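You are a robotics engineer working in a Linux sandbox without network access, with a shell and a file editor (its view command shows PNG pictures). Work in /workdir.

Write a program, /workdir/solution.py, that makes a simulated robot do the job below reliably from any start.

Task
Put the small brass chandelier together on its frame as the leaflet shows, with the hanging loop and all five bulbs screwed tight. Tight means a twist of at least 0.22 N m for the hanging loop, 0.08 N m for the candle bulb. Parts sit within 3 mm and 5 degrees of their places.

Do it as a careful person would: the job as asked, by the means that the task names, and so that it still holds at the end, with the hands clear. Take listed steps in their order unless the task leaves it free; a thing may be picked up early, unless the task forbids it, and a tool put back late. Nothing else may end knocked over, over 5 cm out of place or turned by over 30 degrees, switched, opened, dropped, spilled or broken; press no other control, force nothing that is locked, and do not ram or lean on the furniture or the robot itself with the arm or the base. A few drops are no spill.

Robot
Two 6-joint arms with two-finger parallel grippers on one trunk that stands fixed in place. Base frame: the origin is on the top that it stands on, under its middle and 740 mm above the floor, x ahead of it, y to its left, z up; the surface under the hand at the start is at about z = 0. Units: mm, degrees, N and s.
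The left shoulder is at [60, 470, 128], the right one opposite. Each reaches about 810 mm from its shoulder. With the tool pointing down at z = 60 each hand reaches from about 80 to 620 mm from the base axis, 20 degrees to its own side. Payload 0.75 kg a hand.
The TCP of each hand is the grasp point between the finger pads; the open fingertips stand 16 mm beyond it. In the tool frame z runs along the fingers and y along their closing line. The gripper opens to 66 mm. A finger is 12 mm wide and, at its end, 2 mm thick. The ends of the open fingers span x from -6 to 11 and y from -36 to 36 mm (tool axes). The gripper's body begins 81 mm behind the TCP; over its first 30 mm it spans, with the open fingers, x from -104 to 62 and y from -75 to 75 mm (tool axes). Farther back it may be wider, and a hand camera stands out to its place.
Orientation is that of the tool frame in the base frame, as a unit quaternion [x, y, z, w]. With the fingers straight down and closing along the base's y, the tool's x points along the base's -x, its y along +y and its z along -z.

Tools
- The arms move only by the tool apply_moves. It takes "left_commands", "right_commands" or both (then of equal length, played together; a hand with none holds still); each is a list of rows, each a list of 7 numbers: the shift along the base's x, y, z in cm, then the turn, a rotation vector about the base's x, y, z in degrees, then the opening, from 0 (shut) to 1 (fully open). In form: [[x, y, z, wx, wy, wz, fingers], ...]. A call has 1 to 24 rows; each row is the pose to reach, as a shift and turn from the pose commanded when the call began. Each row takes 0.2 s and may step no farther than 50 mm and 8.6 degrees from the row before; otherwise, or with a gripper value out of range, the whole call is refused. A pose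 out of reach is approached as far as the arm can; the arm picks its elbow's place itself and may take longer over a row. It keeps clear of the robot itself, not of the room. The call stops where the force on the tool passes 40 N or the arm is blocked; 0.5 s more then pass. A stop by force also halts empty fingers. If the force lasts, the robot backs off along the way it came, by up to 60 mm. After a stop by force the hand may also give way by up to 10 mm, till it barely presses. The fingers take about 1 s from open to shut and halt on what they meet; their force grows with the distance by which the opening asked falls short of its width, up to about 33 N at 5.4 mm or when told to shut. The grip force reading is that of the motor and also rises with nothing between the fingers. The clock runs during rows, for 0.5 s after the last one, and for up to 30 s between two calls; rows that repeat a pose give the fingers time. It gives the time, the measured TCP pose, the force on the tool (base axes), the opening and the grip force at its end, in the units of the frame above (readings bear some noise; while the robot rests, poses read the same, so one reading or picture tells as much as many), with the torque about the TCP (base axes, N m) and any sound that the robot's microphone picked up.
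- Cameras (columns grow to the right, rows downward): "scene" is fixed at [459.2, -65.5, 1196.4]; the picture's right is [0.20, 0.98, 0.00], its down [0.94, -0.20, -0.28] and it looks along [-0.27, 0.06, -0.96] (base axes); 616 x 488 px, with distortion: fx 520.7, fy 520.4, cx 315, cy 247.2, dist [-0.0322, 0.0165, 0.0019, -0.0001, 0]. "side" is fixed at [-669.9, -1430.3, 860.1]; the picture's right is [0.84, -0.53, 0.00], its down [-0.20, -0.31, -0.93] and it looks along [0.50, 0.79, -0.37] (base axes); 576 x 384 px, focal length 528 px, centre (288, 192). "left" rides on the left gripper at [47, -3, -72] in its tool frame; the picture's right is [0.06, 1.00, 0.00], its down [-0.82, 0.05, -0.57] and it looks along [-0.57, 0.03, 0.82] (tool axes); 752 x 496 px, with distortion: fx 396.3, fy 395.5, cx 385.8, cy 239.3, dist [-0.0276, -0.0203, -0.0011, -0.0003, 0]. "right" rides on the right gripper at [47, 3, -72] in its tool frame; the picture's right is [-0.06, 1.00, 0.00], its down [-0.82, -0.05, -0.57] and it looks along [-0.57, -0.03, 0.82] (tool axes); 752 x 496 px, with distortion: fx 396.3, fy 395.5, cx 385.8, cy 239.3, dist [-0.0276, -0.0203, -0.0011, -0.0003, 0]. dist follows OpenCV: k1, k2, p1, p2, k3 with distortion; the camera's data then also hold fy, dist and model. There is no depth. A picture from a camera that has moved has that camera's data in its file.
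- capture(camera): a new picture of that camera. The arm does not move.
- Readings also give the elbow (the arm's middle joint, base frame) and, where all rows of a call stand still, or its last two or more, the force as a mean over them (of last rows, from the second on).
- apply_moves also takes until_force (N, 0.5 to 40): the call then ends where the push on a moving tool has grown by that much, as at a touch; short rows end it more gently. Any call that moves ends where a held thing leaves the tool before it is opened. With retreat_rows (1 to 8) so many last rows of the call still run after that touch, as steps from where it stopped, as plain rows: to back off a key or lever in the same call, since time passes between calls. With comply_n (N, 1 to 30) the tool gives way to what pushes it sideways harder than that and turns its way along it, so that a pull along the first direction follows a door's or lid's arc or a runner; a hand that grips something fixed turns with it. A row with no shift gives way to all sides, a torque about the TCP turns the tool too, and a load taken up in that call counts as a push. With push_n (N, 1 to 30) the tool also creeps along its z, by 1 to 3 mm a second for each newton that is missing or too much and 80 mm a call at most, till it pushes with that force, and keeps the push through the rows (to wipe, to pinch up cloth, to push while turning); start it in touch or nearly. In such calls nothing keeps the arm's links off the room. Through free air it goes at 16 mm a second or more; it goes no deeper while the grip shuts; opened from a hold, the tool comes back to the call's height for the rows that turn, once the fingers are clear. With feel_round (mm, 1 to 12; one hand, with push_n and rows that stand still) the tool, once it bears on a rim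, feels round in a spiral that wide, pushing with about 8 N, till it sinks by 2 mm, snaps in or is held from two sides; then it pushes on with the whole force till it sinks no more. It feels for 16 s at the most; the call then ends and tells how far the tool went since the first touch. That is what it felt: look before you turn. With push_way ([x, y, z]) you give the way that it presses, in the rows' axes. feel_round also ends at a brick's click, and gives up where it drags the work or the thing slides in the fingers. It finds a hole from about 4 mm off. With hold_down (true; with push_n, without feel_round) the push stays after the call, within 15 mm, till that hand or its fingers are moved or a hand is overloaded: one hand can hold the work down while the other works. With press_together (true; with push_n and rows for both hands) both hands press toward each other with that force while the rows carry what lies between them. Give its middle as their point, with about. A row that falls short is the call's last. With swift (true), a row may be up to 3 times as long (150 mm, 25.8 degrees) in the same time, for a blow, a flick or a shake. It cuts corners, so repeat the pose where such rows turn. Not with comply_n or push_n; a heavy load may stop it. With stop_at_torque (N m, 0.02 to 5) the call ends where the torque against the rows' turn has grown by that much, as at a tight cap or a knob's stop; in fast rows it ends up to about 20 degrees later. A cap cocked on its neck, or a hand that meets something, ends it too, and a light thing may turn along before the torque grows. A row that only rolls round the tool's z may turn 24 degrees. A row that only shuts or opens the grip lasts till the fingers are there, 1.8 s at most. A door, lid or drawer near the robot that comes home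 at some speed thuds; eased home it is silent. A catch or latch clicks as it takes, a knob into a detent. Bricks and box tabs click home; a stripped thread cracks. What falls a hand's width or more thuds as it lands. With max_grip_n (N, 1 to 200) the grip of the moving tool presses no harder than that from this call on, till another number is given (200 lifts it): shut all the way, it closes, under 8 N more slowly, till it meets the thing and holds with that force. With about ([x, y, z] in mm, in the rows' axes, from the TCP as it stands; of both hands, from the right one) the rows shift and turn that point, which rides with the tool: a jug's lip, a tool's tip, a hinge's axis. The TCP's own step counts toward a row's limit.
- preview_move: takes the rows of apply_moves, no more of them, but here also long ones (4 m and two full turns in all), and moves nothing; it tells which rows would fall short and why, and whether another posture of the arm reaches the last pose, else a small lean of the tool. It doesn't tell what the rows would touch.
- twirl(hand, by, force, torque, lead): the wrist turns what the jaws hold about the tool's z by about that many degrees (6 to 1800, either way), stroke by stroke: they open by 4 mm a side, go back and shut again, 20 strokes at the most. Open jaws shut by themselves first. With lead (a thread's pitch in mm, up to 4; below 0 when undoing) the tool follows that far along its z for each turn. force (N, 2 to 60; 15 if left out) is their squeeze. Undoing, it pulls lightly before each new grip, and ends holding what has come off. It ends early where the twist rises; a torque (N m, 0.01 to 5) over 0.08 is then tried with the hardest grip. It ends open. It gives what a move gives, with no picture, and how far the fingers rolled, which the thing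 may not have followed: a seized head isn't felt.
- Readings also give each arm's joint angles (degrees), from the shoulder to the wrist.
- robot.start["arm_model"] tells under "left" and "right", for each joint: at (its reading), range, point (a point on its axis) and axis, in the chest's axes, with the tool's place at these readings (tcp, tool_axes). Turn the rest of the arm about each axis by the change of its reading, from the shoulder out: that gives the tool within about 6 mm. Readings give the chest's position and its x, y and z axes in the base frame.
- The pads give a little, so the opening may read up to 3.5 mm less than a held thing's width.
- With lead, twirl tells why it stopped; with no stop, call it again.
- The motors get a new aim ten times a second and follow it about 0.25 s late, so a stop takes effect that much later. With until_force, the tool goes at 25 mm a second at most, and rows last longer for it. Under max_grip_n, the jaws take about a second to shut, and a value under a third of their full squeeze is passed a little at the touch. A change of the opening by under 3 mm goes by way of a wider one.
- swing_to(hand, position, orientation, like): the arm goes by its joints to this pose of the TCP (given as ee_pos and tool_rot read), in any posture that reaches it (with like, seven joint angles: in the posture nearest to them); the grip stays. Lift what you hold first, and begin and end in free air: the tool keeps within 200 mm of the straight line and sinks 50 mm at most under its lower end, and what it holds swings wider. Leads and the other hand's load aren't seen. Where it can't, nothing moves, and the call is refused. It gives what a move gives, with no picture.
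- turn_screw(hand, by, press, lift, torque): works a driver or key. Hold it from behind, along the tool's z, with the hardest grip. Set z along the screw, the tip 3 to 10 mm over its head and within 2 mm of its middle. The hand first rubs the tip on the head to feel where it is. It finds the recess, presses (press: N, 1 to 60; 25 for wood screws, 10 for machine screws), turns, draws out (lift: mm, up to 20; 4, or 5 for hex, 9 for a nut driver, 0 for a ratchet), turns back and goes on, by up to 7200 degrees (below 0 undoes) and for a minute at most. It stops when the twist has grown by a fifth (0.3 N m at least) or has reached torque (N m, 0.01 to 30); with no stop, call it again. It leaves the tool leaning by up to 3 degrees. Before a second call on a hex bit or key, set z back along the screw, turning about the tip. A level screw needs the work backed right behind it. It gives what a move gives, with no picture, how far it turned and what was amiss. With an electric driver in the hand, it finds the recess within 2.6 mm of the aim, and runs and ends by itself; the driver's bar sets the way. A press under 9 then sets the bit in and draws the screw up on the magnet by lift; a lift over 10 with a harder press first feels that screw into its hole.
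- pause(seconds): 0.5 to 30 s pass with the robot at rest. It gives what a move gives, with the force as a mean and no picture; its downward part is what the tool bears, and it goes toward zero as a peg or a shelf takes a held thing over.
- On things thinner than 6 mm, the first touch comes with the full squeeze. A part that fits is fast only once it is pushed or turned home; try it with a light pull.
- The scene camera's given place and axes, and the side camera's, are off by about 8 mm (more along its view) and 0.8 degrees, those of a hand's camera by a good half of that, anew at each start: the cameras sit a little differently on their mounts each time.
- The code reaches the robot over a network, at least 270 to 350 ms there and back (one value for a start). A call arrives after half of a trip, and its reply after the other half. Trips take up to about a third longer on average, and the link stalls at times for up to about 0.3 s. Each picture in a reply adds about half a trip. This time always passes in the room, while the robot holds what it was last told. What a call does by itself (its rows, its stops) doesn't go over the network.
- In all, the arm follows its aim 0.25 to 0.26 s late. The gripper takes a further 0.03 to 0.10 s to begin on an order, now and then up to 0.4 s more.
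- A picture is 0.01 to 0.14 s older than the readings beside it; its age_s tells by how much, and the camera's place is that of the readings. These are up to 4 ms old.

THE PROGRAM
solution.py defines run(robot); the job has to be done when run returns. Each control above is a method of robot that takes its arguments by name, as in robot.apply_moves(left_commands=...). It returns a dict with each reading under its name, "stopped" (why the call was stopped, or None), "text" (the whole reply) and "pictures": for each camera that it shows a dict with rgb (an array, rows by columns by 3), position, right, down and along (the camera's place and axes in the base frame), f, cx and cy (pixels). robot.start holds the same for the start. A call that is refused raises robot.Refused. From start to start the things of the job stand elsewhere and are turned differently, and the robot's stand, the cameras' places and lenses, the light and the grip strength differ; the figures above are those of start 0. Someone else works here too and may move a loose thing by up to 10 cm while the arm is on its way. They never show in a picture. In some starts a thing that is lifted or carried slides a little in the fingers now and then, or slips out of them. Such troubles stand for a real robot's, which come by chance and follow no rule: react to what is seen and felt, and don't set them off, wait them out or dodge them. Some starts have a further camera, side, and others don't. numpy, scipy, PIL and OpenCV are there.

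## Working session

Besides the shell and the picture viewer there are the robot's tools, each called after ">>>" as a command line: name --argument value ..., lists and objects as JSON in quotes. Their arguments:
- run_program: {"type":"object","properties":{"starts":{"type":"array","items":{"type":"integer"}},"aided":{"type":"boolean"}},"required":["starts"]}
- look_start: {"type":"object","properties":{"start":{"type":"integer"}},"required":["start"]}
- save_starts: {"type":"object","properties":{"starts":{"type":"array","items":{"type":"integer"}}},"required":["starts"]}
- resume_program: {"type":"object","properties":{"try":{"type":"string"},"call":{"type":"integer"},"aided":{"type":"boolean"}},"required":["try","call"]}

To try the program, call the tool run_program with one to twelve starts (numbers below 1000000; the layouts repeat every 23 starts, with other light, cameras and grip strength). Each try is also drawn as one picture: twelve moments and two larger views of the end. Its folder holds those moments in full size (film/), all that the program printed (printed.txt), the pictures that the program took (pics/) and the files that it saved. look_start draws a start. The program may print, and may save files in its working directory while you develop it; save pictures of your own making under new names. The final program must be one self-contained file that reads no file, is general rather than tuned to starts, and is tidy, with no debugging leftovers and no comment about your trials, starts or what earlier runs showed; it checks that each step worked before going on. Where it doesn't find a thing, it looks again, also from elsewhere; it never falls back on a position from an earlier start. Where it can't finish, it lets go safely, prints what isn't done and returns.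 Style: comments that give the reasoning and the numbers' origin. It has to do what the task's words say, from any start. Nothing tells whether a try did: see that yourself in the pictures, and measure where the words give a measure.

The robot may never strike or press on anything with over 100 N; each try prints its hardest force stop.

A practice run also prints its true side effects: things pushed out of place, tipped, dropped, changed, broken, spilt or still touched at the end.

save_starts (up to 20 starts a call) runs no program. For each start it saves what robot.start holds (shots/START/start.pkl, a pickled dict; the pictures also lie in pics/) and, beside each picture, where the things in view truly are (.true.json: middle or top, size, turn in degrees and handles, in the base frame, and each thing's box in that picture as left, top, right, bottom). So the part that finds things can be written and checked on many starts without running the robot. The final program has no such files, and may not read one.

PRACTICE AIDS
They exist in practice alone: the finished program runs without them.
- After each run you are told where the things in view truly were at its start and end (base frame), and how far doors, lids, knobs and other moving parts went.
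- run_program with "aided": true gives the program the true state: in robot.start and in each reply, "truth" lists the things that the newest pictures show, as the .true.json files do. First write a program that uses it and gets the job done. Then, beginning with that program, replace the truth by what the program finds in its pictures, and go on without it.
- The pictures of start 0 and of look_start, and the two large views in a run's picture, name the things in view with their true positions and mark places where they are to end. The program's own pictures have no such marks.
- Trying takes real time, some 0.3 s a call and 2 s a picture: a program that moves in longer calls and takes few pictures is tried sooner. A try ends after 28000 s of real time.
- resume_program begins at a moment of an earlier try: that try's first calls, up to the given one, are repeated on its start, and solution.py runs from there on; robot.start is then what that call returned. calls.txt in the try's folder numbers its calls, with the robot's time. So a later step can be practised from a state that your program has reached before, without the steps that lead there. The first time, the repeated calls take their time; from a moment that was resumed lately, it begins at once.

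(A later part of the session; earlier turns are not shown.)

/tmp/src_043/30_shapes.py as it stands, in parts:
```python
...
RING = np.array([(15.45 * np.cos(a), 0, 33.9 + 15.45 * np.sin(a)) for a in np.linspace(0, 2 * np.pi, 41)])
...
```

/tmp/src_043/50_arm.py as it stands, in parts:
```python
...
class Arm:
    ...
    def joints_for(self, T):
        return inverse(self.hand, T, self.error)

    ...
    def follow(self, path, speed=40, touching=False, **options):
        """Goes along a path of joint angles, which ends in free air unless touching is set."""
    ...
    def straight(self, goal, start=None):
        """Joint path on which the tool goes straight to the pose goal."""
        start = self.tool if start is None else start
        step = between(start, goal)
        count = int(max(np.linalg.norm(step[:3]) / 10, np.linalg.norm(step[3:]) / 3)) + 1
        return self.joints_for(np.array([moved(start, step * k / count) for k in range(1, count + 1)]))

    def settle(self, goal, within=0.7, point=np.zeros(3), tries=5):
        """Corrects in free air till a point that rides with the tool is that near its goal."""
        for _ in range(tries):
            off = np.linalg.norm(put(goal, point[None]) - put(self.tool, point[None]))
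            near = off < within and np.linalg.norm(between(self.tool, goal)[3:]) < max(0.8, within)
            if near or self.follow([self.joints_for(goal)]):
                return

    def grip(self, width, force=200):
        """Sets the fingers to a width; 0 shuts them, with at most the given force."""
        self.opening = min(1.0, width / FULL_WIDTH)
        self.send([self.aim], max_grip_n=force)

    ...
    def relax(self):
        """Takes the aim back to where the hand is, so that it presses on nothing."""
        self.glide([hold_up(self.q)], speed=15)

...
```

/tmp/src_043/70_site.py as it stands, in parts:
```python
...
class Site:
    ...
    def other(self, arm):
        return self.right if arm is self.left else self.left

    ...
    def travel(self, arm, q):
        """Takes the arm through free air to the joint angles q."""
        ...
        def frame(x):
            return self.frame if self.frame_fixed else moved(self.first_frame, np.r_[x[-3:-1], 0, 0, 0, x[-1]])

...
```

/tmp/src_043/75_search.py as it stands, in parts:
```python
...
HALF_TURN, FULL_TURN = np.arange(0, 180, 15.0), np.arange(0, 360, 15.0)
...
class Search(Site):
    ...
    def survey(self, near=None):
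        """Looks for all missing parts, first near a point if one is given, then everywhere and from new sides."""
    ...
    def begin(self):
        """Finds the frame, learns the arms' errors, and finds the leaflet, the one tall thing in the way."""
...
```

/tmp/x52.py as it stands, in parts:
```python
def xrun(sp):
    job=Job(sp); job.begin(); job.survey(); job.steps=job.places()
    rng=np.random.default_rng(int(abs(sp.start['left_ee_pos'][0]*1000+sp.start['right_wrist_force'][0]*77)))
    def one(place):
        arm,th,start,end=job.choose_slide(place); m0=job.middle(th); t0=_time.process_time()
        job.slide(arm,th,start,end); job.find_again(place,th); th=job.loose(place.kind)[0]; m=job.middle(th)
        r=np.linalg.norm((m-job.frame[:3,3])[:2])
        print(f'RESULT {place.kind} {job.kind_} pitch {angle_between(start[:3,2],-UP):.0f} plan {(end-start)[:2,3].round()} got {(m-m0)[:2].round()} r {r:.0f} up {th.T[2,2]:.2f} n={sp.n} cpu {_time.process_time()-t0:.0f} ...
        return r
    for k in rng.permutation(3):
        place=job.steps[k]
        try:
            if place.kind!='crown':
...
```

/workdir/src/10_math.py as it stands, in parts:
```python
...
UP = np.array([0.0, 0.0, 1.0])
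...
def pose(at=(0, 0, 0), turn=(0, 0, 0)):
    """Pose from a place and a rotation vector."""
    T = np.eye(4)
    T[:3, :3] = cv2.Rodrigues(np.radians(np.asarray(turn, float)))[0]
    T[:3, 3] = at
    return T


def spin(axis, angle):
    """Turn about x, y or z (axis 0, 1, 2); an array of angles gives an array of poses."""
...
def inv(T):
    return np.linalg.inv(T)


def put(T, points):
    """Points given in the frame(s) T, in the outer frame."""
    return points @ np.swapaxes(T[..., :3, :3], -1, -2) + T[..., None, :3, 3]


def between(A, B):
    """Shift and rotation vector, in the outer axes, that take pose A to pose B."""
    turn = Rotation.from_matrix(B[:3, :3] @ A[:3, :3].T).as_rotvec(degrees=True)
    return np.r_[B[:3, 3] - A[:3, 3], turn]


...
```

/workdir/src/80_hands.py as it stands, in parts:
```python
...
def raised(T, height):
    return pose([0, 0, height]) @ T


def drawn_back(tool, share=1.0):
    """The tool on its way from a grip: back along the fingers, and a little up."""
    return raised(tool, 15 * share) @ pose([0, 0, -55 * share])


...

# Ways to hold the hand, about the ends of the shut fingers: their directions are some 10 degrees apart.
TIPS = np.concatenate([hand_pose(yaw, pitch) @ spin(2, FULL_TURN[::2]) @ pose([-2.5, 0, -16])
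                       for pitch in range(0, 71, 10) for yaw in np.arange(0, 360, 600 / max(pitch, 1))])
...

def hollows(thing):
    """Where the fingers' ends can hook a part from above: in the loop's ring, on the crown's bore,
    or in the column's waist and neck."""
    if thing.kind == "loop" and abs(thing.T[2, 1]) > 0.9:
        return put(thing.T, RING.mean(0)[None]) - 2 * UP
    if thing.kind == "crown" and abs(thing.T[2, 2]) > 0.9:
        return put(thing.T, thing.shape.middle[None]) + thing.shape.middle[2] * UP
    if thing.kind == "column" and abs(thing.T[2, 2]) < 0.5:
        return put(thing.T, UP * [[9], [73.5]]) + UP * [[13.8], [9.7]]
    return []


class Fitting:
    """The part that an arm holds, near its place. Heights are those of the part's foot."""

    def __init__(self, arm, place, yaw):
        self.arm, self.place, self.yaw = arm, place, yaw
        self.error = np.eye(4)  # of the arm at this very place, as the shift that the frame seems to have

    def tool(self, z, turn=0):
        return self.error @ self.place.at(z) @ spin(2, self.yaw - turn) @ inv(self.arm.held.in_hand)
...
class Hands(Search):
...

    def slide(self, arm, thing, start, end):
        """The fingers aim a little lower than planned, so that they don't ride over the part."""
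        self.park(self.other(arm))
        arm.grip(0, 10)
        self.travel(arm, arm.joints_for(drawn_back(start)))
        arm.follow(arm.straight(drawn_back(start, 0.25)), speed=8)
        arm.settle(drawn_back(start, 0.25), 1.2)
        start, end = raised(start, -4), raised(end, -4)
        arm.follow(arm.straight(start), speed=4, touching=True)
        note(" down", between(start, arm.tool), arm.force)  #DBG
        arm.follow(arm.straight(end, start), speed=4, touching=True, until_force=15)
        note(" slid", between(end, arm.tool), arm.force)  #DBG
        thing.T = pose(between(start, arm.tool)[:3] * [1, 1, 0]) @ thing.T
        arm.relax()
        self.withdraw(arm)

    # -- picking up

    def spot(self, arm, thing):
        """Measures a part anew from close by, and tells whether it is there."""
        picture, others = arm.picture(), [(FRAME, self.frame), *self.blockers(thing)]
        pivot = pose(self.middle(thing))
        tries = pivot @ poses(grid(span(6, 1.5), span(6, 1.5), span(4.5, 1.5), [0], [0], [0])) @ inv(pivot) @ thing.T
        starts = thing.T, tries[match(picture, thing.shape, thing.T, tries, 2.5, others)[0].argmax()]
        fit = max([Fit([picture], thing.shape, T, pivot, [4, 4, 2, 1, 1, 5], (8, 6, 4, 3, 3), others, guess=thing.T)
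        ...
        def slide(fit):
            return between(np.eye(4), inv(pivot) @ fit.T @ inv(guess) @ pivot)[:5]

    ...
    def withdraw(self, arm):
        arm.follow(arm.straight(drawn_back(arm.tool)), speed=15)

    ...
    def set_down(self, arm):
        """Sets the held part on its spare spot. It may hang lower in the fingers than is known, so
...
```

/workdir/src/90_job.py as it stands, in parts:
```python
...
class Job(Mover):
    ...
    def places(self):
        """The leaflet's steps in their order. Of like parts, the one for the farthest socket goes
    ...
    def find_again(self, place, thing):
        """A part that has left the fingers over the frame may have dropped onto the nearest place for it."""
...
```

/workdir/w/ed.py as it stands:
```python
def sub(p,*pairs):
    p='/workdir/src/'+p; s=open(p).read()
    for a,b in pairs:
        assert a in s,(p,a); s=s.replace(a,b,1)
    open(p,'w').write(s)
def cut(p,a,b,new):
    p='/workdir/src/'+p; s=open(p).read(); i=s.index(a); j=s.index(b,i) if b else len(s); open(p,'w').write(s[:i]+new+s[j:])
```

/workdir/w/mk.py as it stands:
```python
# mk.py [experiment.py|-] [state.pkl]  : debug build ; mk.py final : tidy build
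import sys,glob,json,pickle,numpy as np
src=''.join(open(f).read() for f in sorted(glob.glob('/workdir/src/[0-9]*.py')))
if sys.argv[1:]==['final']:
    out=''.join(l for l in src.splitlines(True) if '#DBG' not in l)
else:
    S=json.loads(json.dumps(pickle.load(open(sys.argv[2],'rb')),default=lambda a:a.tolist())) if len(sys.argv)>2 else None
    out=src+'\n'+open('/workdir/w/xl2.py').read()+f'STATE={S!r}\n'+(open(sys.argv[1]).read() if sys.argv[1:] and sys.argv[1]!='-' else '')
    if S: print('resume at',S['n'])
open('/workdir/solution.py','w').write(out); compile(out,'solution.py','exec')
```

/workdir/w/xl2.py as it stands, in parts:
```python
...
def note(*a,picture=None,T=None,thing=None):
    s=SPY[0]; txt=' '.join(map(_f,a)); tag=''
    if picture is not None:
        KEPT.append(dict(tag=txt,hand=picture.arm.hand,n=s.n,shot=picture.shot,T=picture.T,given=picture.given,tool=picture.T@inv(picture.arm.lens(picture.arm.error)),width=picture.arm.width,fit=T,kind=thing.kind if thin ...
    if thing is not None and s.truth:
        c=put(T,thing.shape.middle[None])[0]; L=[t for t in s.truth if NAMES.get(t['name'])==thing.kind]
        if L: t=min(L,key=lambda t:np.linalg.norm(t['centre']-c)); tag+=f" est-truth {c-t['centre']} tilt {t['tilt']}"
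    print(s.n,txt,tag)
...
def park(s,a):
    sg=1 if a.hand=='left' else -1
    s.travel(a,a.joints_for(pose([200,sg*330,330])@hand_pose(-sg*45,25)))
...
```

```bash
cd /workdir; python3 - <<'E'
import sys; sys.path.insert(0,'/workdir/w')
from ed import *
cut('80_hands.py','def hollows(','class Fitting:','''def hollows(thing):
    """Where the fingers' ends can hook a part from above: in the loop's ring, in the column's waist and
    neck, or on the crown's bore. A crown that lies on its side is righted by a press on its top."""
    if thing.kind == "loop" and abs(thing.T[2, 1]) > 0.9:
        return put(thing.T, RING.mean(0)[None]) - 2 * UP
    if thing.kind == "column" and abs(thing.T[2, 2]) < 0.5:
        return put(thing.T, UP * [[9], [73.5]]) + UP * [[13.8], [9.7]]
    skin = put(thing.T, thing.shape.skin)
    return [skin[skin[:, 2] > skin[:, 2].max() - 1.5].mean(0)] if thing.kind == "crown" else []


''')
cut('80_hands.py','    def slide(self','    # -- picking up','''    def slide(self, arm, thing, start, end):
        """The joints' friction lets the hand rise by some 5 mm on its way. So the fingers aim a little
        lower where they pass over the table, and well lower where they bear on top of the part."""
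        self.park(self.other(arm))
        arm.grip(0, 10)
        self.travel(arm, arm.joints_for(drawn_back(start)))
        arm.follow(arm.straight(drawn_back(start, 0.25)), speed=8)
        arm.settle(drawn_back(start, 0.25), 1.2)
        lower = 10 if (start @ FINGER_END)[2, 3] > 20 else 3
        start, end = raised(start, -lower), raised(end, -lower)
        arm.follow(arm.straight(start), speed=2, touching=True)
        note(" down", between(start, arm.tool), arm.force)  #DBG
        arm.follow(arm.straight(end, start), speed=4, touching=True, until_force=20)
        note(" slid", between(end, arm.tool), arm.force)  #DBG
        thing.T = pose(between(start, arm.tool)[:3] * [1, 1, 0]) @ thing.T
        arm.relax()
        self.withdraw(arm)

''')
sub('80_hands.py',("spin(2, FULL_TURN[::2]) @ pose([-2.5, 0, -16])","spin(2, FULL_TURN[::2]) @ inv(FINGER_END)"),
("# Ways to hold the hand, about the ends of the shut fingers: their directions are some 10 degrees apart.\n","FINGER_END = pose([2.5, 0, 16])  # of the shut fingers, in the tool frame\n# Ways to hold the hand about that point; their directions are some 10 degrees apart.\n"))
a=open('/tmp/x51.py').read().replace('def xrun(sp):\n    job=Job(sp); job.begin(); job.survey(); job.steps=job.places()','def xa(sp,job):').replace('DROPS=6','DROPS=3').replace('r=rng.uniform(85,210)','r=rng.uniform(80,150)').replace("            job.set_down(arm)\n","            try: job.set_down(arm)\n            except Lost as e: job.find_again(place,e.thing)\n")
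b=open('/tmp/x52.py').read().replace('def xrun(sp):\n    job=Job(sp); job.begin(); job.survey(); job.steps=job.places()','def xb(sp,job):')
open('/tmp/x53.py','w').write(a+'\n'+b+'''
def xrun(sp):
    job=Job(sp); job.begin(); job.survey(); job.steps=job.places()
    (xb if job.frame[0,3]>325 else xa)(sp,job)
''')
E
python3 w/mk.py /tmp/x53.py; export OMP_NUM_THREADS=1; V=0 timeout 560 python3 /tmp/t60.py frame 20 1
```

```text
0 ok    L11 crown up 1.00 at [219. 106.] r 126 a 130  end [219. 106.] 2s
1 ok    L8 crown up 1.00 at [226. 125.] r 137 a 123  end [226. 125.] 2s
2 ok    L22 crown up -1.00 at [352. 120.] r 121 a 65 ss end [396. 340.] 4s
3 ok    L21 crown up -1.00 at [225. -12.] r 78 a -163 hs end [ 330. -432.] 8s
4 ok    L21 crown up 0.57 at [214. 162.] r 175 a 120  end [214. 162.] 1s
5 ok    L2 crown up 1.00 at [385. 157.] r 170 a 60  end [385. 157.] 1s
6 ok    L17 crown up -1.00 at [240. 186.] r 186 a 109 s end [417. 379.] 2s
7 ok    L11 crown up 1.00 at [161.  94.] r 163 a 149  end [161.  94.] 2s
8 ok    L5 crown up 0.57 at [340. 114.] r 112 a 69  end [340. 114.] 2s
9 ok    L22 crown up 0.57 at [200.  40.] r 105 a 163 h end [115. 125.] 8s
10 ok    L9 crown up 1.00 at [276.  27.] r 76 a 167 h end [211.  64.] 8s
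11 STUCK L12 crown up 0.57 at [407.  59.] r 75 a 40 p end [407.  29.] 7s
12 ok    L10 crown up -1.00 at [189.  75.] r 129 a 150 ss end [336. 310.] 6s
13 ok    L8 crown up 0.57 at [370. 166.] r 171 a 66  end [370. 166.] 2s
14 STUCK L8 crown up 1.00 at [227.   1.] r 74 a -173  end [227.   1.] 7s
15 ok    L5 crown up 0.57 at [238.  96.] r 106 a 126  end [238.  96.] 2s
16 ok    L13 crown up -1.00 at [197.  66.] r 117 a 152 ss end [366. 280.] 6s
17 ok    L7 crown up -1.00 at [332. 173.] r 166 a 79 s end [ 48. 150.] 3s
18 ok    L21 crown up 0.57 at [256.  76.] r 79 a 124 h end [152. 136.] 8s
19 ok    L18 crown up 1.00 at [401. 137.] r 162 a 52  end [401. 137.] 2s
== frame 1 18 of 20
```

>>> run_program --starts '[9,5,17]' --aided true

```text
start 9: the program ran to its end; ended at 1474 s after 521 calls; force stops 0; side effects: none; picture: runs/046_start9/film.png
truly, at the start (base frame, mm): brass column middle [260.0, 141.0, 41.0], turned -56.0 degrees; brass crown middle [473.0, 241.0, 12.0], turned -74.0 degrees; candle sleeve middle [213.0, 428.0, 29.0], turned -86.0 degrees; candle sleeve middle [132.0, 328.0, 29.0], turned -95.0 degrees; candle sleeve middle [167.0, 205.0, 29.0], turned -111.0 degrees; candle sleeve middle [215.0, 321.0, 29.0], turned -102.0 degrees; candle sleeve middle [207.0, 269.0, 29.0], turned -107.0 degrees; hanging loop middle [266.0, 457.0, 27.0], turned -84.0 degrees; candle bulb middle [313.0, -173.0, 52.0], turned -121.0 degrees; candle bulb middle [279.0, -229.0, 52.0], turned -121.0 degrees; candle bulb middle [245.0, -285.0, 52.0], turned -121.0 degrees; candle bulb middle [352.0, -235.0, 52.0], turned -121.0 degrees; candle bulb middle [318.0, -291.0, 52.0], turned -121.0 degrees; bulb holder middle [307.0, -246.0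, 11.0], turned -121.0 degrees; leaflet middle [563.0, -288.0, 133.0], turned -89.0 degrees
truly, at the end (base frame, mm): brass column middle [447.0, 196.0, 20.0], turned -61.0 degrees; brass crown middle [395.0, 70.0, 12.0], turned -67.0 degrees; candle sleeve middle [213.0, 428.0, 29.0], turned -86.0 degrees; candle sleeve middle [132.0, 328.0, 29.0], turned -95.0 degrees; candle sleeve middle [167.0, 205.0, 29.0], turned -111.0 degrees; candle sleeve middle [215.0, 321.0, 29.0], turned -102.0 degrees; candle sleeve middle [207.0, 269.0, 29.0], turned -107.0 degrees; hanging loop middle [159.0, 109.0, 8.0], turned -125.0 degrees; candle bulb middle [313.0, -173.0, 52.0], turned -121.0 degrees; candle bulb middle [279.0, -229.0, 52.0], turned -121.0 degrees; candle bulb middle [245.0, -285.0, 52.0], turned -121.0 degrees; candle bulb middle [352.0, -235.0, 52.0], turned -121.0 degrees; candle bulb middle [318.0, -291.0, 52.0], turned -121.0 degrees; bulb holder middle [307.0, -246.0, 11.0], turned -121.0 degrees; leaflet middle [563.0, -288.0, 133.0], turned -89.0 degrees; tall side middle [320.0, 724.0, 51.0], turned 0.0 degrees
RESULT loop h pitch 40 plan [111. -64.] got [ 78. -50.] r 142 up -0.22 n=148 cpu 24
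RESULT loop h pitch 40 plan [ 56. -15.] got [ 45. -12.] r 96 up -0.21 n=188 cpu 29
RESULT loop h pitch 40 plan [-111.   64.] got [-103.   60.] r 215 up -0.22 n=216 cpu 11
RESULT crown h pitch 50 plan [ -64. -111.] got [ -55. -105.] r 143 up 1.00 n=243 cpu 11
RESULT crown h pitch 50 plan [-29. -50.] got [-17. -47.] r 94 up 1.00 n=288 cpu 21
RESULT crown h pitch 50 plan [  0. 128.] got [-6. -9.] r 83 up 1.00 n=314 cpu 7
RESULT crown h pitch 50 plan [ 33. 124.] got [ 1. 11.] r 93 up 0.61 n=340 cpu 8
RESULT crown h pitch 40 plan [ 33. 124.] got [ -4. -16.] r 77 up 1.00 n=363 cpu 8
RESULT column h pitch 50 plan [ -64. -111.] got [ -64. -119.] r 111 up -0.18 n=445 cpu 85
RESULT column h pitch 20 plan [ 33. 124.] got [5. 8.] r 119 up -0.18 n=471 cpu 10
RESULT column h pitch 10 plan [ 33. 124.] got [-4. 38.] r 157 up -0.18 n=498 cpu 14
RESULT column h pitch 50 plan [111.  64.] got [81. 31.] r 210 up -0.18 n=521 cpu 9
cpu 378 calls 521

start 5: the program ran to its end; ended at 1735 s after 614 calls; force stops 1, the hardest at 40 N; side effects: none; picture: runs/046_start5/film.png
truly, at the start (base frame, mm): brass column middle [308.0, 208.0, 41.0], turned -65.0 degrees; brass crown middle [356.0, 307.0, 12.0], turned -108.0 degrees; candle sleeve middle [46.0, 299.0, 29.0], turned -58.0 degrees; candle sleeve middle [123.0, 260.0, 29.0], turned -93.0 degrees; candle sleeve middle [295.0, 133.0, 29.0], turned -104.0 degrees; candle sleeve middle [156.0, 363.0, 29.0], turned -77.0 degrees; candle sleeve middle [188.0, 198.0, 29.0], turned -77.0 degrees; hanging loop middle [231.0, 441.0, 27.0], turned -80.0 degrees; candle bulb middle [258.0, -249.0, 52.0], turned -74.0 degrees; candle bulb middle [276.0, -313.0, 52.0], turned -74.0 degrees; candle bulb middle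 [295.0, -376.0, 52.0], turned -74.0 degrees; candle bulb middle [331.0, -263.0, 52.0], turned -74.0 degrees; candle bulb middle [349.0, -326.0, 52.0], turned -74.0 degrees; bulb holder middle [308.0, -303.0, 11.0], turned -74.0 degrees; leaflet middle [536.0, -262.0, 133.0], turned -98.0 degrees
truly, at the end (base frame, mm): brass column middle [365.0, 271.0, 41.0], turned 99.0 degrees; brass crown middle [424.0, 391.0, 12.0], turned 172.0 degrees; candle sleeve middle [46.0, 299.0, 29.0], turned -58.0 degrees; candle sleeve middle [123.0, 260.0, 29.0], turned -93.0 degrees; candle sleeve middle [278.0, 298.0, 12.0], turned 142.0 degrees; candle sleeve middle [156.0, 363.0, 29.0], turned -77.0 degrees; candle sleeve middle [64.0, 150.0, 29.0], turned 28.0 degrees; hanging loop middle [313.0, 73.0, 8.0], turned 46.0 degrees; candle bulb middle [258.0, -249.0, 52.0], turned -74.0 degrees; candle bulb middle [276.0, -313.0, 52.0], turned -74.0 degrees; candle bulb middle [295.0, -376.0, 52.0], turned -74.0 degrees; candle bulb middle [331.0, -263.0, 52.0], turned -74.0 degrees; candle bulb middle [349.0, -326.0, 52.0], turned -74.0 degrees; bulb holder middle [308.0, -303.0, 11.0], turned -74.0 degrees; leaflet middle [536.0, -262.0, 133.0], turned -98.0 degrees; tall side middle [270.0, 724.0, 51.0], turned 0.0 degrees
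DROP crown at [173.  61.  95.] n=73
crown: the crown is not where it was
crown: the crown is not where it was
crown: the crown is not where it was
RECOVERED crown calls 120 cpu 70
DROP column at [336.  89.  89.] n=203
column: the column is not where it was
column: the column is not where it was
column: a part had to be set down elsewhere first
column: the column is not where it was
column: the column is not where it was
column: the column is not where it was
column: the column is not where it was
column: the column is not where it was
column: the column is not where it was
column: the column is not where it was
column: the column is not where it was
column: the column is not where it was
RECOVERED column calls 380 cpu 320
DROP loop at [304. 132. 120.] n=588
hanging loop: the loop is not where it was
FAILED loop: neither hand gets at the loop
cpu 479 calls 614

start 17: the program ran to its end; ended at 834 s after 365 calls; force stops 0; side effects: none; picture: runs/046_start17/film.png
truly, at the start (base frame, mm): brass column middle [236.0, 203.0, 41.0], turned -99.0 degrees; brass crown middle [316.0, 345.0, 12.0], turned -57.0 degrees; candle sleeve middle [64.0, 335.0, 29.0], turned -71.0 degrees; candle sleeve middle [150.0, 313.0, 29.0], turned -82.0 degrees; candle sleeve middle [62.0, 166.0, 29.0], turned -87.0 degrees; candle sleeve middle [164.0, 384.0, 29.0], turned -115.0 degrees; candle sleeve middle [143.0, 195.0, 29.0], turned -120.0 degrees; hanging loop middle [253.0, 431.0, 27.0], turned -98.0 degrees; candle bulb middle [162.0, -215.0, 52.0], turned -71.0 degrees; candle bulb middle [184.0, -277.0, 52.0], turned -71.0 degrees; candle bulb middle [205.0, -340.0, 52.0], turned -71.0 degrees; candle bulb middle [235.0, -225.0, 52.0],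 turned -71.0 degrees; candle bulb middle [257.0, -287.0, 52.0], turned -71.0 degrees; leaflet middle [476.0, -222.0, 133.0], turned -109.0 degrees; bulb holder middle [215.0, -267.0, 11.0], turned -71.0 degrees
truly, at the end (base frame, mm): brass column middle [295.0, 301.0, 41.0], turned 83.0 degrees; brass crown middle [415.0, 391.0, 12.0], turned -104.0 degrees; candle sleeve middle [64.0, 335.0, 29.0], turned -71.0 degrees; candle sleeve middle [150.0, 313.0, 29.0], turned -82.0 degrees; candle sleeve middle [62.0, 166.0, 29.0], turned -87.0 degrees; candle sleeve middle [164.0, 384.0, 29.0], turned -115.0 degrees; candle sleeve middle [143.0, 195.0, 29.0], turned -120.0 degrees; hanging loop middle [204.0, 242.0, 8.0], turned -61.0 degrees; candle bulb middle [162.0, -215.0, 52.0], turned -71.0 degrees; candle bulb middle [184.0, -277.0, 52.0], turned -71.0 degrees; candle bulb middle [205.0, -340.0, 52.0], turned -71.0 degrees; candle bulb middle [235.0, -225.0, 52.0], turned -71.0 degrees; candle bulb middle [257.0, -287.0, 52.0], turned -71.0 degrees; bulb holder middle [215.0, -267.0, 11.0], turned -71.0 degrees; leaflet middle [476.0, -222.0, 133.0], turned -109.0 degrees; tall side middle [270.0, 724.0, 51.0], turned 0.0 degrees
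DROP crown at [343. 131.  78.] n=72
crown: the crown is not where it was
crown: the crown is not where it was
crown: the crown is not where it was
RECOVERED crown calls 103 cpu 29
DROP column at [248.  73.  97.] n=184
column: the column is not where it was
column: the column is not where it was
RECOVERED column calls 99 cpu 36
DROP loop at [293. 105. 113.] n=295
hanging loop: the loop is not where it was
hanging loop: a part had to be set down elsewhere first
RECOVERED loop calls 73 cpu 24
cpu 134 calls 365
```

```bash
cd /workdir; for s in 5; do echo == $s; grep -v -E "busy" runs/046_start$s/notes.txt | tail -n +22 | cut -c1-165; done; grep -E "SLIDE| down|slid|RESULT|STOP|TEXT|  not" runs/046_start9/notes.txt | sed -n 22,70p | cut -c1-165
```

```text
== 5
70  held [-0.9  0.3 -0.4 -0.  -0.1] 151 0.94 est tilt 0.15 [k2] est-truth [-4.3  0.5 -0.8] tilt 0
  TEXT 72 heard: thud
DROP crown at [173.  61.  95.] n=73
crown: the crown is not where it was
82  inspect [ 0.1 -0.1 30.4  0.6  0.2  0. ] 4 354 0.26 
114 found crown [43.4 49.7 16.4] up 0.61 score 0.61 438 0.89 
114 SLIDE h left [43.4 49.7 16.4] from [35.  48.4 40.4] to [  1.8 172.1  40.4] z [-0.6 -0.3 -0.8] score 245.31 
120  down [ 2.7 -1.3  7.2 -0.7  0.6  0.5] [ 3.2  7.3 17.2] 
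122  slid [-1.6 -0.1 -1.5  0.3  0.1 -0.1] [ 1.1 -2.3 -1.2] 
crown: the crown is not where it was
135 found crown [38.7 54.1 18.8] up 0.63 score 0.43 192 0.64 
135 GRIP crown left [32.5 47.3 11.4] up 0.63 pitch 25.0 depth 6.0 score 37.67 
138  spot [-1.4 -1.7  0.2  0.1 -0.2  2.4] 114 0.46 [k3] est-truth [-5.9 -1.4  2. ] tilt 33
140  spot [ 0.4 -0.1  0.   0.5 -0.5  1.5] 194 0.31 [k4] est-truth [-5.7 -1.4  2.1] tilt 33
crown: the crown is not where it was
170 found crown [38.9 53.7 16.4] up 0.85 score 0.63 408 0.92 
170 GRIP crown left [35.2 48.7  6.4] up 0.85 pitch 25.0 depth 6.0 score 38.1 
173  spot [ 0.6  0.9  0.  -0.2  0.2 -0.2] 122 0.91 [k5] est-truth [-3.5  0.7 -0.5] tilt 32
175  spot [-0.1  0.1 -0.2 -0.4  0.2  1.1] 194 0.96 [k6] est-truth [-3.7  0.9 -0.7] tilt 32
177  shut 48.5 [-0.  -1.4 -0.2  0.2 -0.2 -1.2] 
179  held [-0.   0.7  0.  -0.   0.1] 152 0.91 est tilt 32.35 [k7] est-truth [-3.8  0.4 -1.1] tilt 32
RECOVERED crown calls 120 cpu 70
  STOP 184 stopped in row 7 (left hand): the force on the tool changed by as much as was asked; the commanded pose now lies on the row's line, as far along as the to
185  set down [ 0.3 -0.   1.4  0.4  0.  -0.2] [ 0.5 -0.4  1.7] 48.6 
188 GRIP column left [304.8 207.2  -0.4] up 1.0 pitch 40.0 depth 6.0 score 41.96 
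192  spot [-0.6 -0.5 -0.4 -0.   0.2 -0. ] 199 0.93 [k8] est-truth [-3.6 -1.3 -0.9] tilt 0
194  spot [ 0.5 -0.1  0.2 -0.1  0.   0. ] 247 0.93 [k9] est-truth [-3.  -1.3 -0.7] tilt 0
198  shut 43.1 [ 1.4  1.  -0.5  0.1 -0.2 -0.2] 
200  held [ 0.1 -0.5 -0.5  0.7  1. ] 198 0.87 est tilt 1.08 [k10] est-truth [-3.7 -1.4 -0.9] tilt 1
DROP column at [336.  89.  89.] n=203
column: the column is not where it was
212  inspect [-0.2  0.1 35.8  0.5  0.2  0. ] 4 660 0.24 
243 gone sleeve [291.1 132.3  -0. ] 451 0.19 
243 found column [288.5 137.   18.6] up -0.18 score 0.42 632 0.76 
273 found sleeve [274.  296.9  11.6] up 0.0 score 0.48 254 0.8 
273 SLIDE h left [288.5 137.   18.6] from [306.1 111.1  38.2] to [242.1 222.   38.2] z [-0.4 -0.7 -0.6] score 196.26 
280  down [ 2.7 -0.3  3.3 -0.  -0.1  0.4] [ 2.4 -1.5  3. ] 
282  slid [ 0.7 -0.7  1.  -0.2 -0.3 -0. ] [ 1.6 -0.9 -1.6] 
column: the column is not where it was
298   not column [240.5 173.7  18.2] up -0.18 score 0.39 328 0.57 
298   not column [240.5 173.7  18.2] up -0.18 score 0.38 328 0.57 
298   not column [240.5 173.7  18.2] up -0.18 score 0.39 328 0.57 
298   not column [240.5 173.7  18.2] up -0.18 score 0.39 328 0.57 
298   not column [240.8 175.6  20.6] up -0.26 score 0.36 312 0.51 
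298   not column [240.8 175.6  20.6] up -0.26 score 0.33 312 0.51 
298   not column [240.8 175.6  20.6] up -0.26 score 0.36 312 0.51 
298   not column [240.8 175.6  20.6] up -0.26 score 0.36 312 0.51 
298   not column [240.5 173.7  18.2] up -0.18 score 0.39 328 0.57 
313 found column [240.4 173.   18.2] up -0.18 score 0.46 651 0.74 
313 SHIFT left [184.1 196.8  -0.1] up 1.0 pitch 0.0 to [ 60. 150.   0.] [0. 0. 1.] 163.0 
316  spot [-0.2 -0.3 -1.6 -0.   0.1 -0. ] 134 0.91 [k11] est-truth [-4.1 -1.5 -2. ] tilt 0
318  spot [-0.1  0.1  0.1  0.1 -0.1  0. ] 225 0.75 [k12] est-truth [-4.2 -1.5 -1.9] tilt 0
324  shut 23.6 [-0.2 -2.3  1.1 -0.4 -0.2 -0.1] 
326  held [0.2 2.4 0.1 0.  0.3] 127 0.87 est tilt 0.25 [k13] est-truth [-3.9 -0.7 -1.7] tilt 0
  STOP 332 stopped in row 9 (left hand): the force on the tool changed by as much as was asked; the commanded pose now lies on the row's line, as far along as the to
333  set down [ 0.4 -1.3 -2.3 -0.1  0.1 -0.1] [0.  0.3 0.2] 23.6 
337  spot [ 0.3 -1.  -2.1 -0.3 -0.1 -0. ] 133 0.95 [k14] est-truth [-3.7 -0.8 -2.4] tilt 0
column: a part had to be set down elsewhere first
337 SLIDE h left [240.4 173.   18.2] from [215.6 193.5  21.9] to [157.  252.2  21.9] z [-0.5 -0.5 -0.8] score 216.29 
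343  down [ 3.8 -1.2  8.1 -1.3 -0.2  0.6] [ 0.   7.4 21.9] 
344  slid [-0.3 -0.1  0.7 -0.3 -0.3  0.1] [ 2.2 -1.  -0.7] 
column: the column is not where it was
360 found column [236.8 171.1  18.3] up -0.17 score 0.43 304 0.9 
360 SLIDE h left [236.8 171.1  18.3] from [207.5 184.4  22.3] to [166.  256.3  22.3] z [-0.4 -0.7 -0.6] score 216.66 
367  down [ 4.5 -0.8  3.2 -0.7 -0.2  0.5] [1.1 3.1 7.1] 
368  slid [ 1.6 -0.8  1.6 -0.5 -0.3  0.1] [ 2.3 -0.9 -2.3] 
column: the column is not where it was
383 found column [238.2 162.2  18.4] up -0.17 score 0.43 239 0.92 
383 SLIDE h left [238.2 162.2  18.4] from [207.3 171.1  22.5] to [330.9 204.2  22.5] z [-0.1 -0.8 -0.6] score 219.62 
388  down [ 0.9 -0.9  8.3 -1.3 -0.9 -0.4] [-10.6  21.7  27.8] 
  STOP 389 stopped in row 7 (left hand): the force on the tool passed its limit at 40 N (the readings are from after the stop); the commanded pose is now the measure
390  slid [-122.2  -33.9    8.6   -1.7    0.1   -4.2] [-1.5  5.3  5.4] 
column: the column is not where it was
409 found column [236.4 159.5  18. ] up -0.19 score 0.39 384 0.83 
409 SLIDE h left [236.4 159.5  18. ] from [204.5 162.2  21.5] to [315.4 226.2  21.5] z [-0.1 -0.8 -0.6] score 229.06 
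413  down [ 0.6 -5.5 10.5 -1.8 -0.7 -0.4] [-8.2 11.5 21.7] 
415  slid [ 1.  -1.   0.8 -0.3 -0.2 -0.1] [-2.   0.7  0.5] 
column: the column is not where it was
430 found column [243.9 156.   18.6] up -0.18 score 0.38 221 0.97 
430 SLIDE h left [243.9 156.   18.6] from [274.5 163.1  38.1] to [385.3 227.1  38.1] z [-0.5 -0.6 -0.6] score 234.67 
437  down [ 2.9 -3.5  9.2 -1.3 -0.6  0.1] [ 1.7  1.3 11.4] 
439  slid [ 0.3 -1.   2.1 -0.4 -0.5 -0.2] [-3.8  0.5  0.6] 
column: the column is not where it was
454 found column [238.8 157.2  21.6] up 0.08 score 0.35 290 0.78 
454 SLIDE h left [238.8 157.2  21.6] from [270.3 161.1  32.9] to [381.1 225.1  32.9] z [-0.5 -0.6 -0.6] score 231.54 
463  down [ 6.3  1.5 15.5 -1.7 -1.   0.6] [-1.   9.9 24.3] 
465  slid [ 0.7 -0.4  2.  -0.5 -0.6 -0.1] [-3.7  2.2  0.1] 
column: the column is not where it was
480 found column [246.9 175.1  18.3] up -0.17 score 0.39 292 0.84 
480 SLIDE h left [246.9 175.1  18.3] from [220.7 193.7  22.3] to [162.  252.4  22.3] z [-0.5 -0.6 -0.6] score 217.08 
487  down [ 2.9  0.1  9.6 -1.2  0.2  1. ] [-0.8  8.8 23.8] 
488  slid [-0.4 -0.2  0.9  0.  -0.3  0.1] [ 2.4 -0.2 -1.7] 
column: the column is not where it was
503 found column [247.2 184.8  18.2] up -0.19 score 0.41 336 0.82 
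503 SLIDE h left [247.2 184.8  18.2] from [278.4 182.   37.9] to [402.  215.1  37.9] z [-0.4 -0.3 -0.9] score 246.34 
512  down [ 5.7 -0.5  7.8 -0.9 -0.8  1.2] [ 3.4  2.  15.2] 
514  slid [ 0.4 -0.3  1.2 -0.2 -0.4  0.1] [-3.3  1.1  0.3] 
column: the column is not where it was
529 found column [232.4 185.1  18.9] up -0.18 score 0.41 171 0.86 
529 SLIDE h left [232.4 185.1  18.9] from [263.6 182.3  38.3] to [387.2 215.4  38.3] z [-0.5 -0.5 -0.8] score 235.07 
536  down [-0.3 -0.9  1.8 -0.1 -0.4 -0.5] [ 1.4 -0.9  1.1] 
538  slid [-1.  -0.2  2.1 -0.  -0.4 -0.5] [-3.5  1.3  0.1] 
column: the column is not where it was
553 found column [209.9 183.7  18.4] up -0.17 score 0.38 187 0.91 
553 GRIP column left [250.  179.6  25.5] up -0.17 pitch 60.0 depth 6.0 score 19.24 
557  spot [ 0.1  0.   0.6 -0.  -0.2  0.1] 167 0.9 [k15] est-truth [-4.  -1.3 -1.1] tilt 100
559  spot [-0.2  0.1  0.2 -0.  -0.2  0.1] 251 0.83 [k16] est-truth [-4.1 -1.2 -1.1] tilt 100
566  shut 43.8 [ 0.4 -0.3  0.5 -0.2 -0.  -0.2] 
568  held [-0.1  0.7 -0.  -0.5  0. ] 209 0.78 est tilt 100.42 [k17] est-truth [-3.7 -1.1 -0.5] tilt 100
RECOVERED column calls 380 cpu 320
572  set down [ 0.8 -0.8 -1.  -0.1 -0.   0.4] [ 0.1 -0.2  3.4] 43.7 
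575 GRIP hanging loop left [229.4 441.1  -0.1] up 1.0 pitch 45.0 depth -10.0 score 37.98 
579  spot [-1.3 -1.  -0.3 -0.   0.  -1.1] 97 0.95 [k18] est-truth [-2.9 -0.9 -1. ] tilt 0
581  spot [ 0.1 -1.   0.6 -0.1 -0.1  0.5] 207 0.75 [k19] est-truth [-2.9 -1.8 -0.5] tilt 0
583  shut 6.1 [-0.3  1.3 -0.3  0.4  0.3 -0.3] 
585  held [-0.2  0.3  0.4  0.  -0. ] 127 0.78 est tilt 0.39 [k20] est-truth [-3.5 -1.7 -0.3] tilt 0
  TEXT 587 heard: thud
DROP loop at [304. 132. 120.] n=588
hanging loop: the loop is not where it was
597  inspect [-0.   0.   3.7 -0.   0.8 60.5] 4 448 0.29 
613 found loop [309.1  71.7   7.4] up -0.21 score 0.61 495 0.78 
FAILED loop: neither hand gets at the loop
   truth [{'centre': [313.0, 73.0, 8.0], 'yaw': 46.0, 'tilt': 102, 'foot_top_z': [-12.0, 29.0]}]
cpu 479 calls 614
RESULT crown h pitch 50 plan [-29. -50.] got [-17. -47.] r 94 up 1.00 n=288 cpu 21
288 SLIDE h left [401.6  93.1  11.3] from [401.9  93.1  22.5] to [401.9 221.1  22.5] z [-0.1 -0.8 -0.6] score 224.74 
297  down [ 4.9  0.3 12.8 -1.5 -1.1  0.6] [-1.6  3.   9.8] 
299  slid [ 1.3 -1.   1.6 -0.3  0.2  0.4] [ 2.2 -1.2 -1.5] 
314   not crown [267.  149.8  11.8] up 1.0 score 0.2 58 0.48 
RESULT crown h pitch 50 plan [  0. 128.] got [-6. -9.] r 83 up 1.00 n=314 cpu 7
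314 SLIDE h left [395.5  84.4  11.7] from [395.7  84.4  22.8] to [428.9 208.1  22.8] z [-0.1 -0.8 -0.6] score 212.22 
323  down [ 2.7 -1.4 13.1 -0.9 -1.2  0.4] [-3.2  3.4  7.3] 
325  slid [-1.3 -0.7  4.  -0.1 -0.1 -0. ] [ 2.   0.2 -2. ] 
RESULT crown h pitch 50 plan [ 33. 124.] got [ 1. 11.] r 93 up 0.61 n=340 cpu 8
340 SLIDE h left [396.8  95.1  16.9] from [395.7  86.7  40.7] to [428.8 210.4  40.7] z [-0.  -0.6 -0.8] score 228.31 
346  down [ 0.8  0.  -0.4 -0.2  0.   0.1] [0.  0.4 1.1] 
348  slid [ 0.  -1.5 -4.5  0.1  0.3  0. ] [ 1.9 -1.1 -3.5] 
RESULT crown h pitch 40 plan [ 33. 124.] got [ -4. -16.] r 77 up 1.00 n=363 cpu 8
  STOP 383 stopped in row 8 (left hand): the force on the tool changed by as much as was asked; the commanded pose now lies on the row's line, as far along as the to
384  set down [ 0.4 -1.5 -0.2 -0.5  0.6 -0. ] [ 1.6 -0.6  0.4] 46.4 
388 SLIDE h left [429.3 242.2  18.8] from [447.  269.   22.6] to [383.  158.1  22.6] z [-0.2 -0.7 -0.6] score 179.06 
394  down [-0.1 -0.1 -0.4 -0.   0.5  0.1] [-0.1  0.5  1.4] 
396  slid [-1.1  2.4 -4.3  0.1  0.5  0.2] [ 4.  -0.9 -1.8] 
415   not column [365.5 123.1  18.5] up -0.19 score 0.4 485 0.66 
415   not column [365.5 123.1  18.5] up -0.19 score 0.4 485 0.66 
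415   not column [365.5 123.1  18.5] up -0.19 score 0.39 485 0.66 
415   not column [363.  124.3  21.7] up -0.27 score 0.36 497 0.49 
415   not column [363.  124.3  21.7] up -0.27 score 0.36 497 0.49 
415   not column [363.  124.3  21.7] up -0.27 score 0.36 497 0.49 
415   not column [365.5 123.1  18.5] up -0.19 score 0.4 485 0.66 
RESULT column h pitch 50 plan [ -64. -111.] got [ -64. -119.] r 111 up -0.18 n=445 cpu 85
445 SLIDE h left [365.8 123.   18.6] from [377.3 153.   22.3] to [410.5 276.6  22.3] z [-0.3 -0.2 -0.9] score 238.96 
454  down [ 6.9 -0.  11.9 -1.3 -1.   1.1] [ 0.   3.8 17.6] 
456  slid [ 0.6 -1.1 -2.7 -0.2 -0.   0.4] [ 3.7 -2.9 -1.5] 
RESULT column h pitch 20 plan [ 33. 124.] got [5. 8.] r 119 up -0.18 n=471 cpu 10
471 SLIDE h left [370.6 131.3  18.5] from [388.3 158.2  22.4] to [421.4 281.8  22.4] z [-0.1 -0.2 -1. ] score 245.71 
479  down [ 3.4  1.3 11.2 -1.1 -0.9  0.5] [-0.4  2.5 17. ] 
481  slid [-0.6  1.2 -0.5 -0.1  0.1  0.4] [ 3.2 -1.7 -1.9] 
RESULT column h pitch 10 plan [ 33. 124.] got [-4. 38.] r 157 up -0.18 n=498 cpu 14
498 SLIDE h left [367.  169.6  18.6] from [335.7 170.9  38.1] to [446.5 234.9  38.1] z [-0.1 -0.8 -0.6] score 235.76 
506  down [ 0.   0.9  6.2 -0.8  0.3 -0.2] [-5.   3.4 11.7] 
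508  slid [ 1.  -0.1  1.5 -0.  -0.3  0.1] [-3.2  0.   0.6] 
RESULT column h pitch 50 plan [111.  64.] got [81. 31.] r 210 up -0.18 n=521 cpu 9
```

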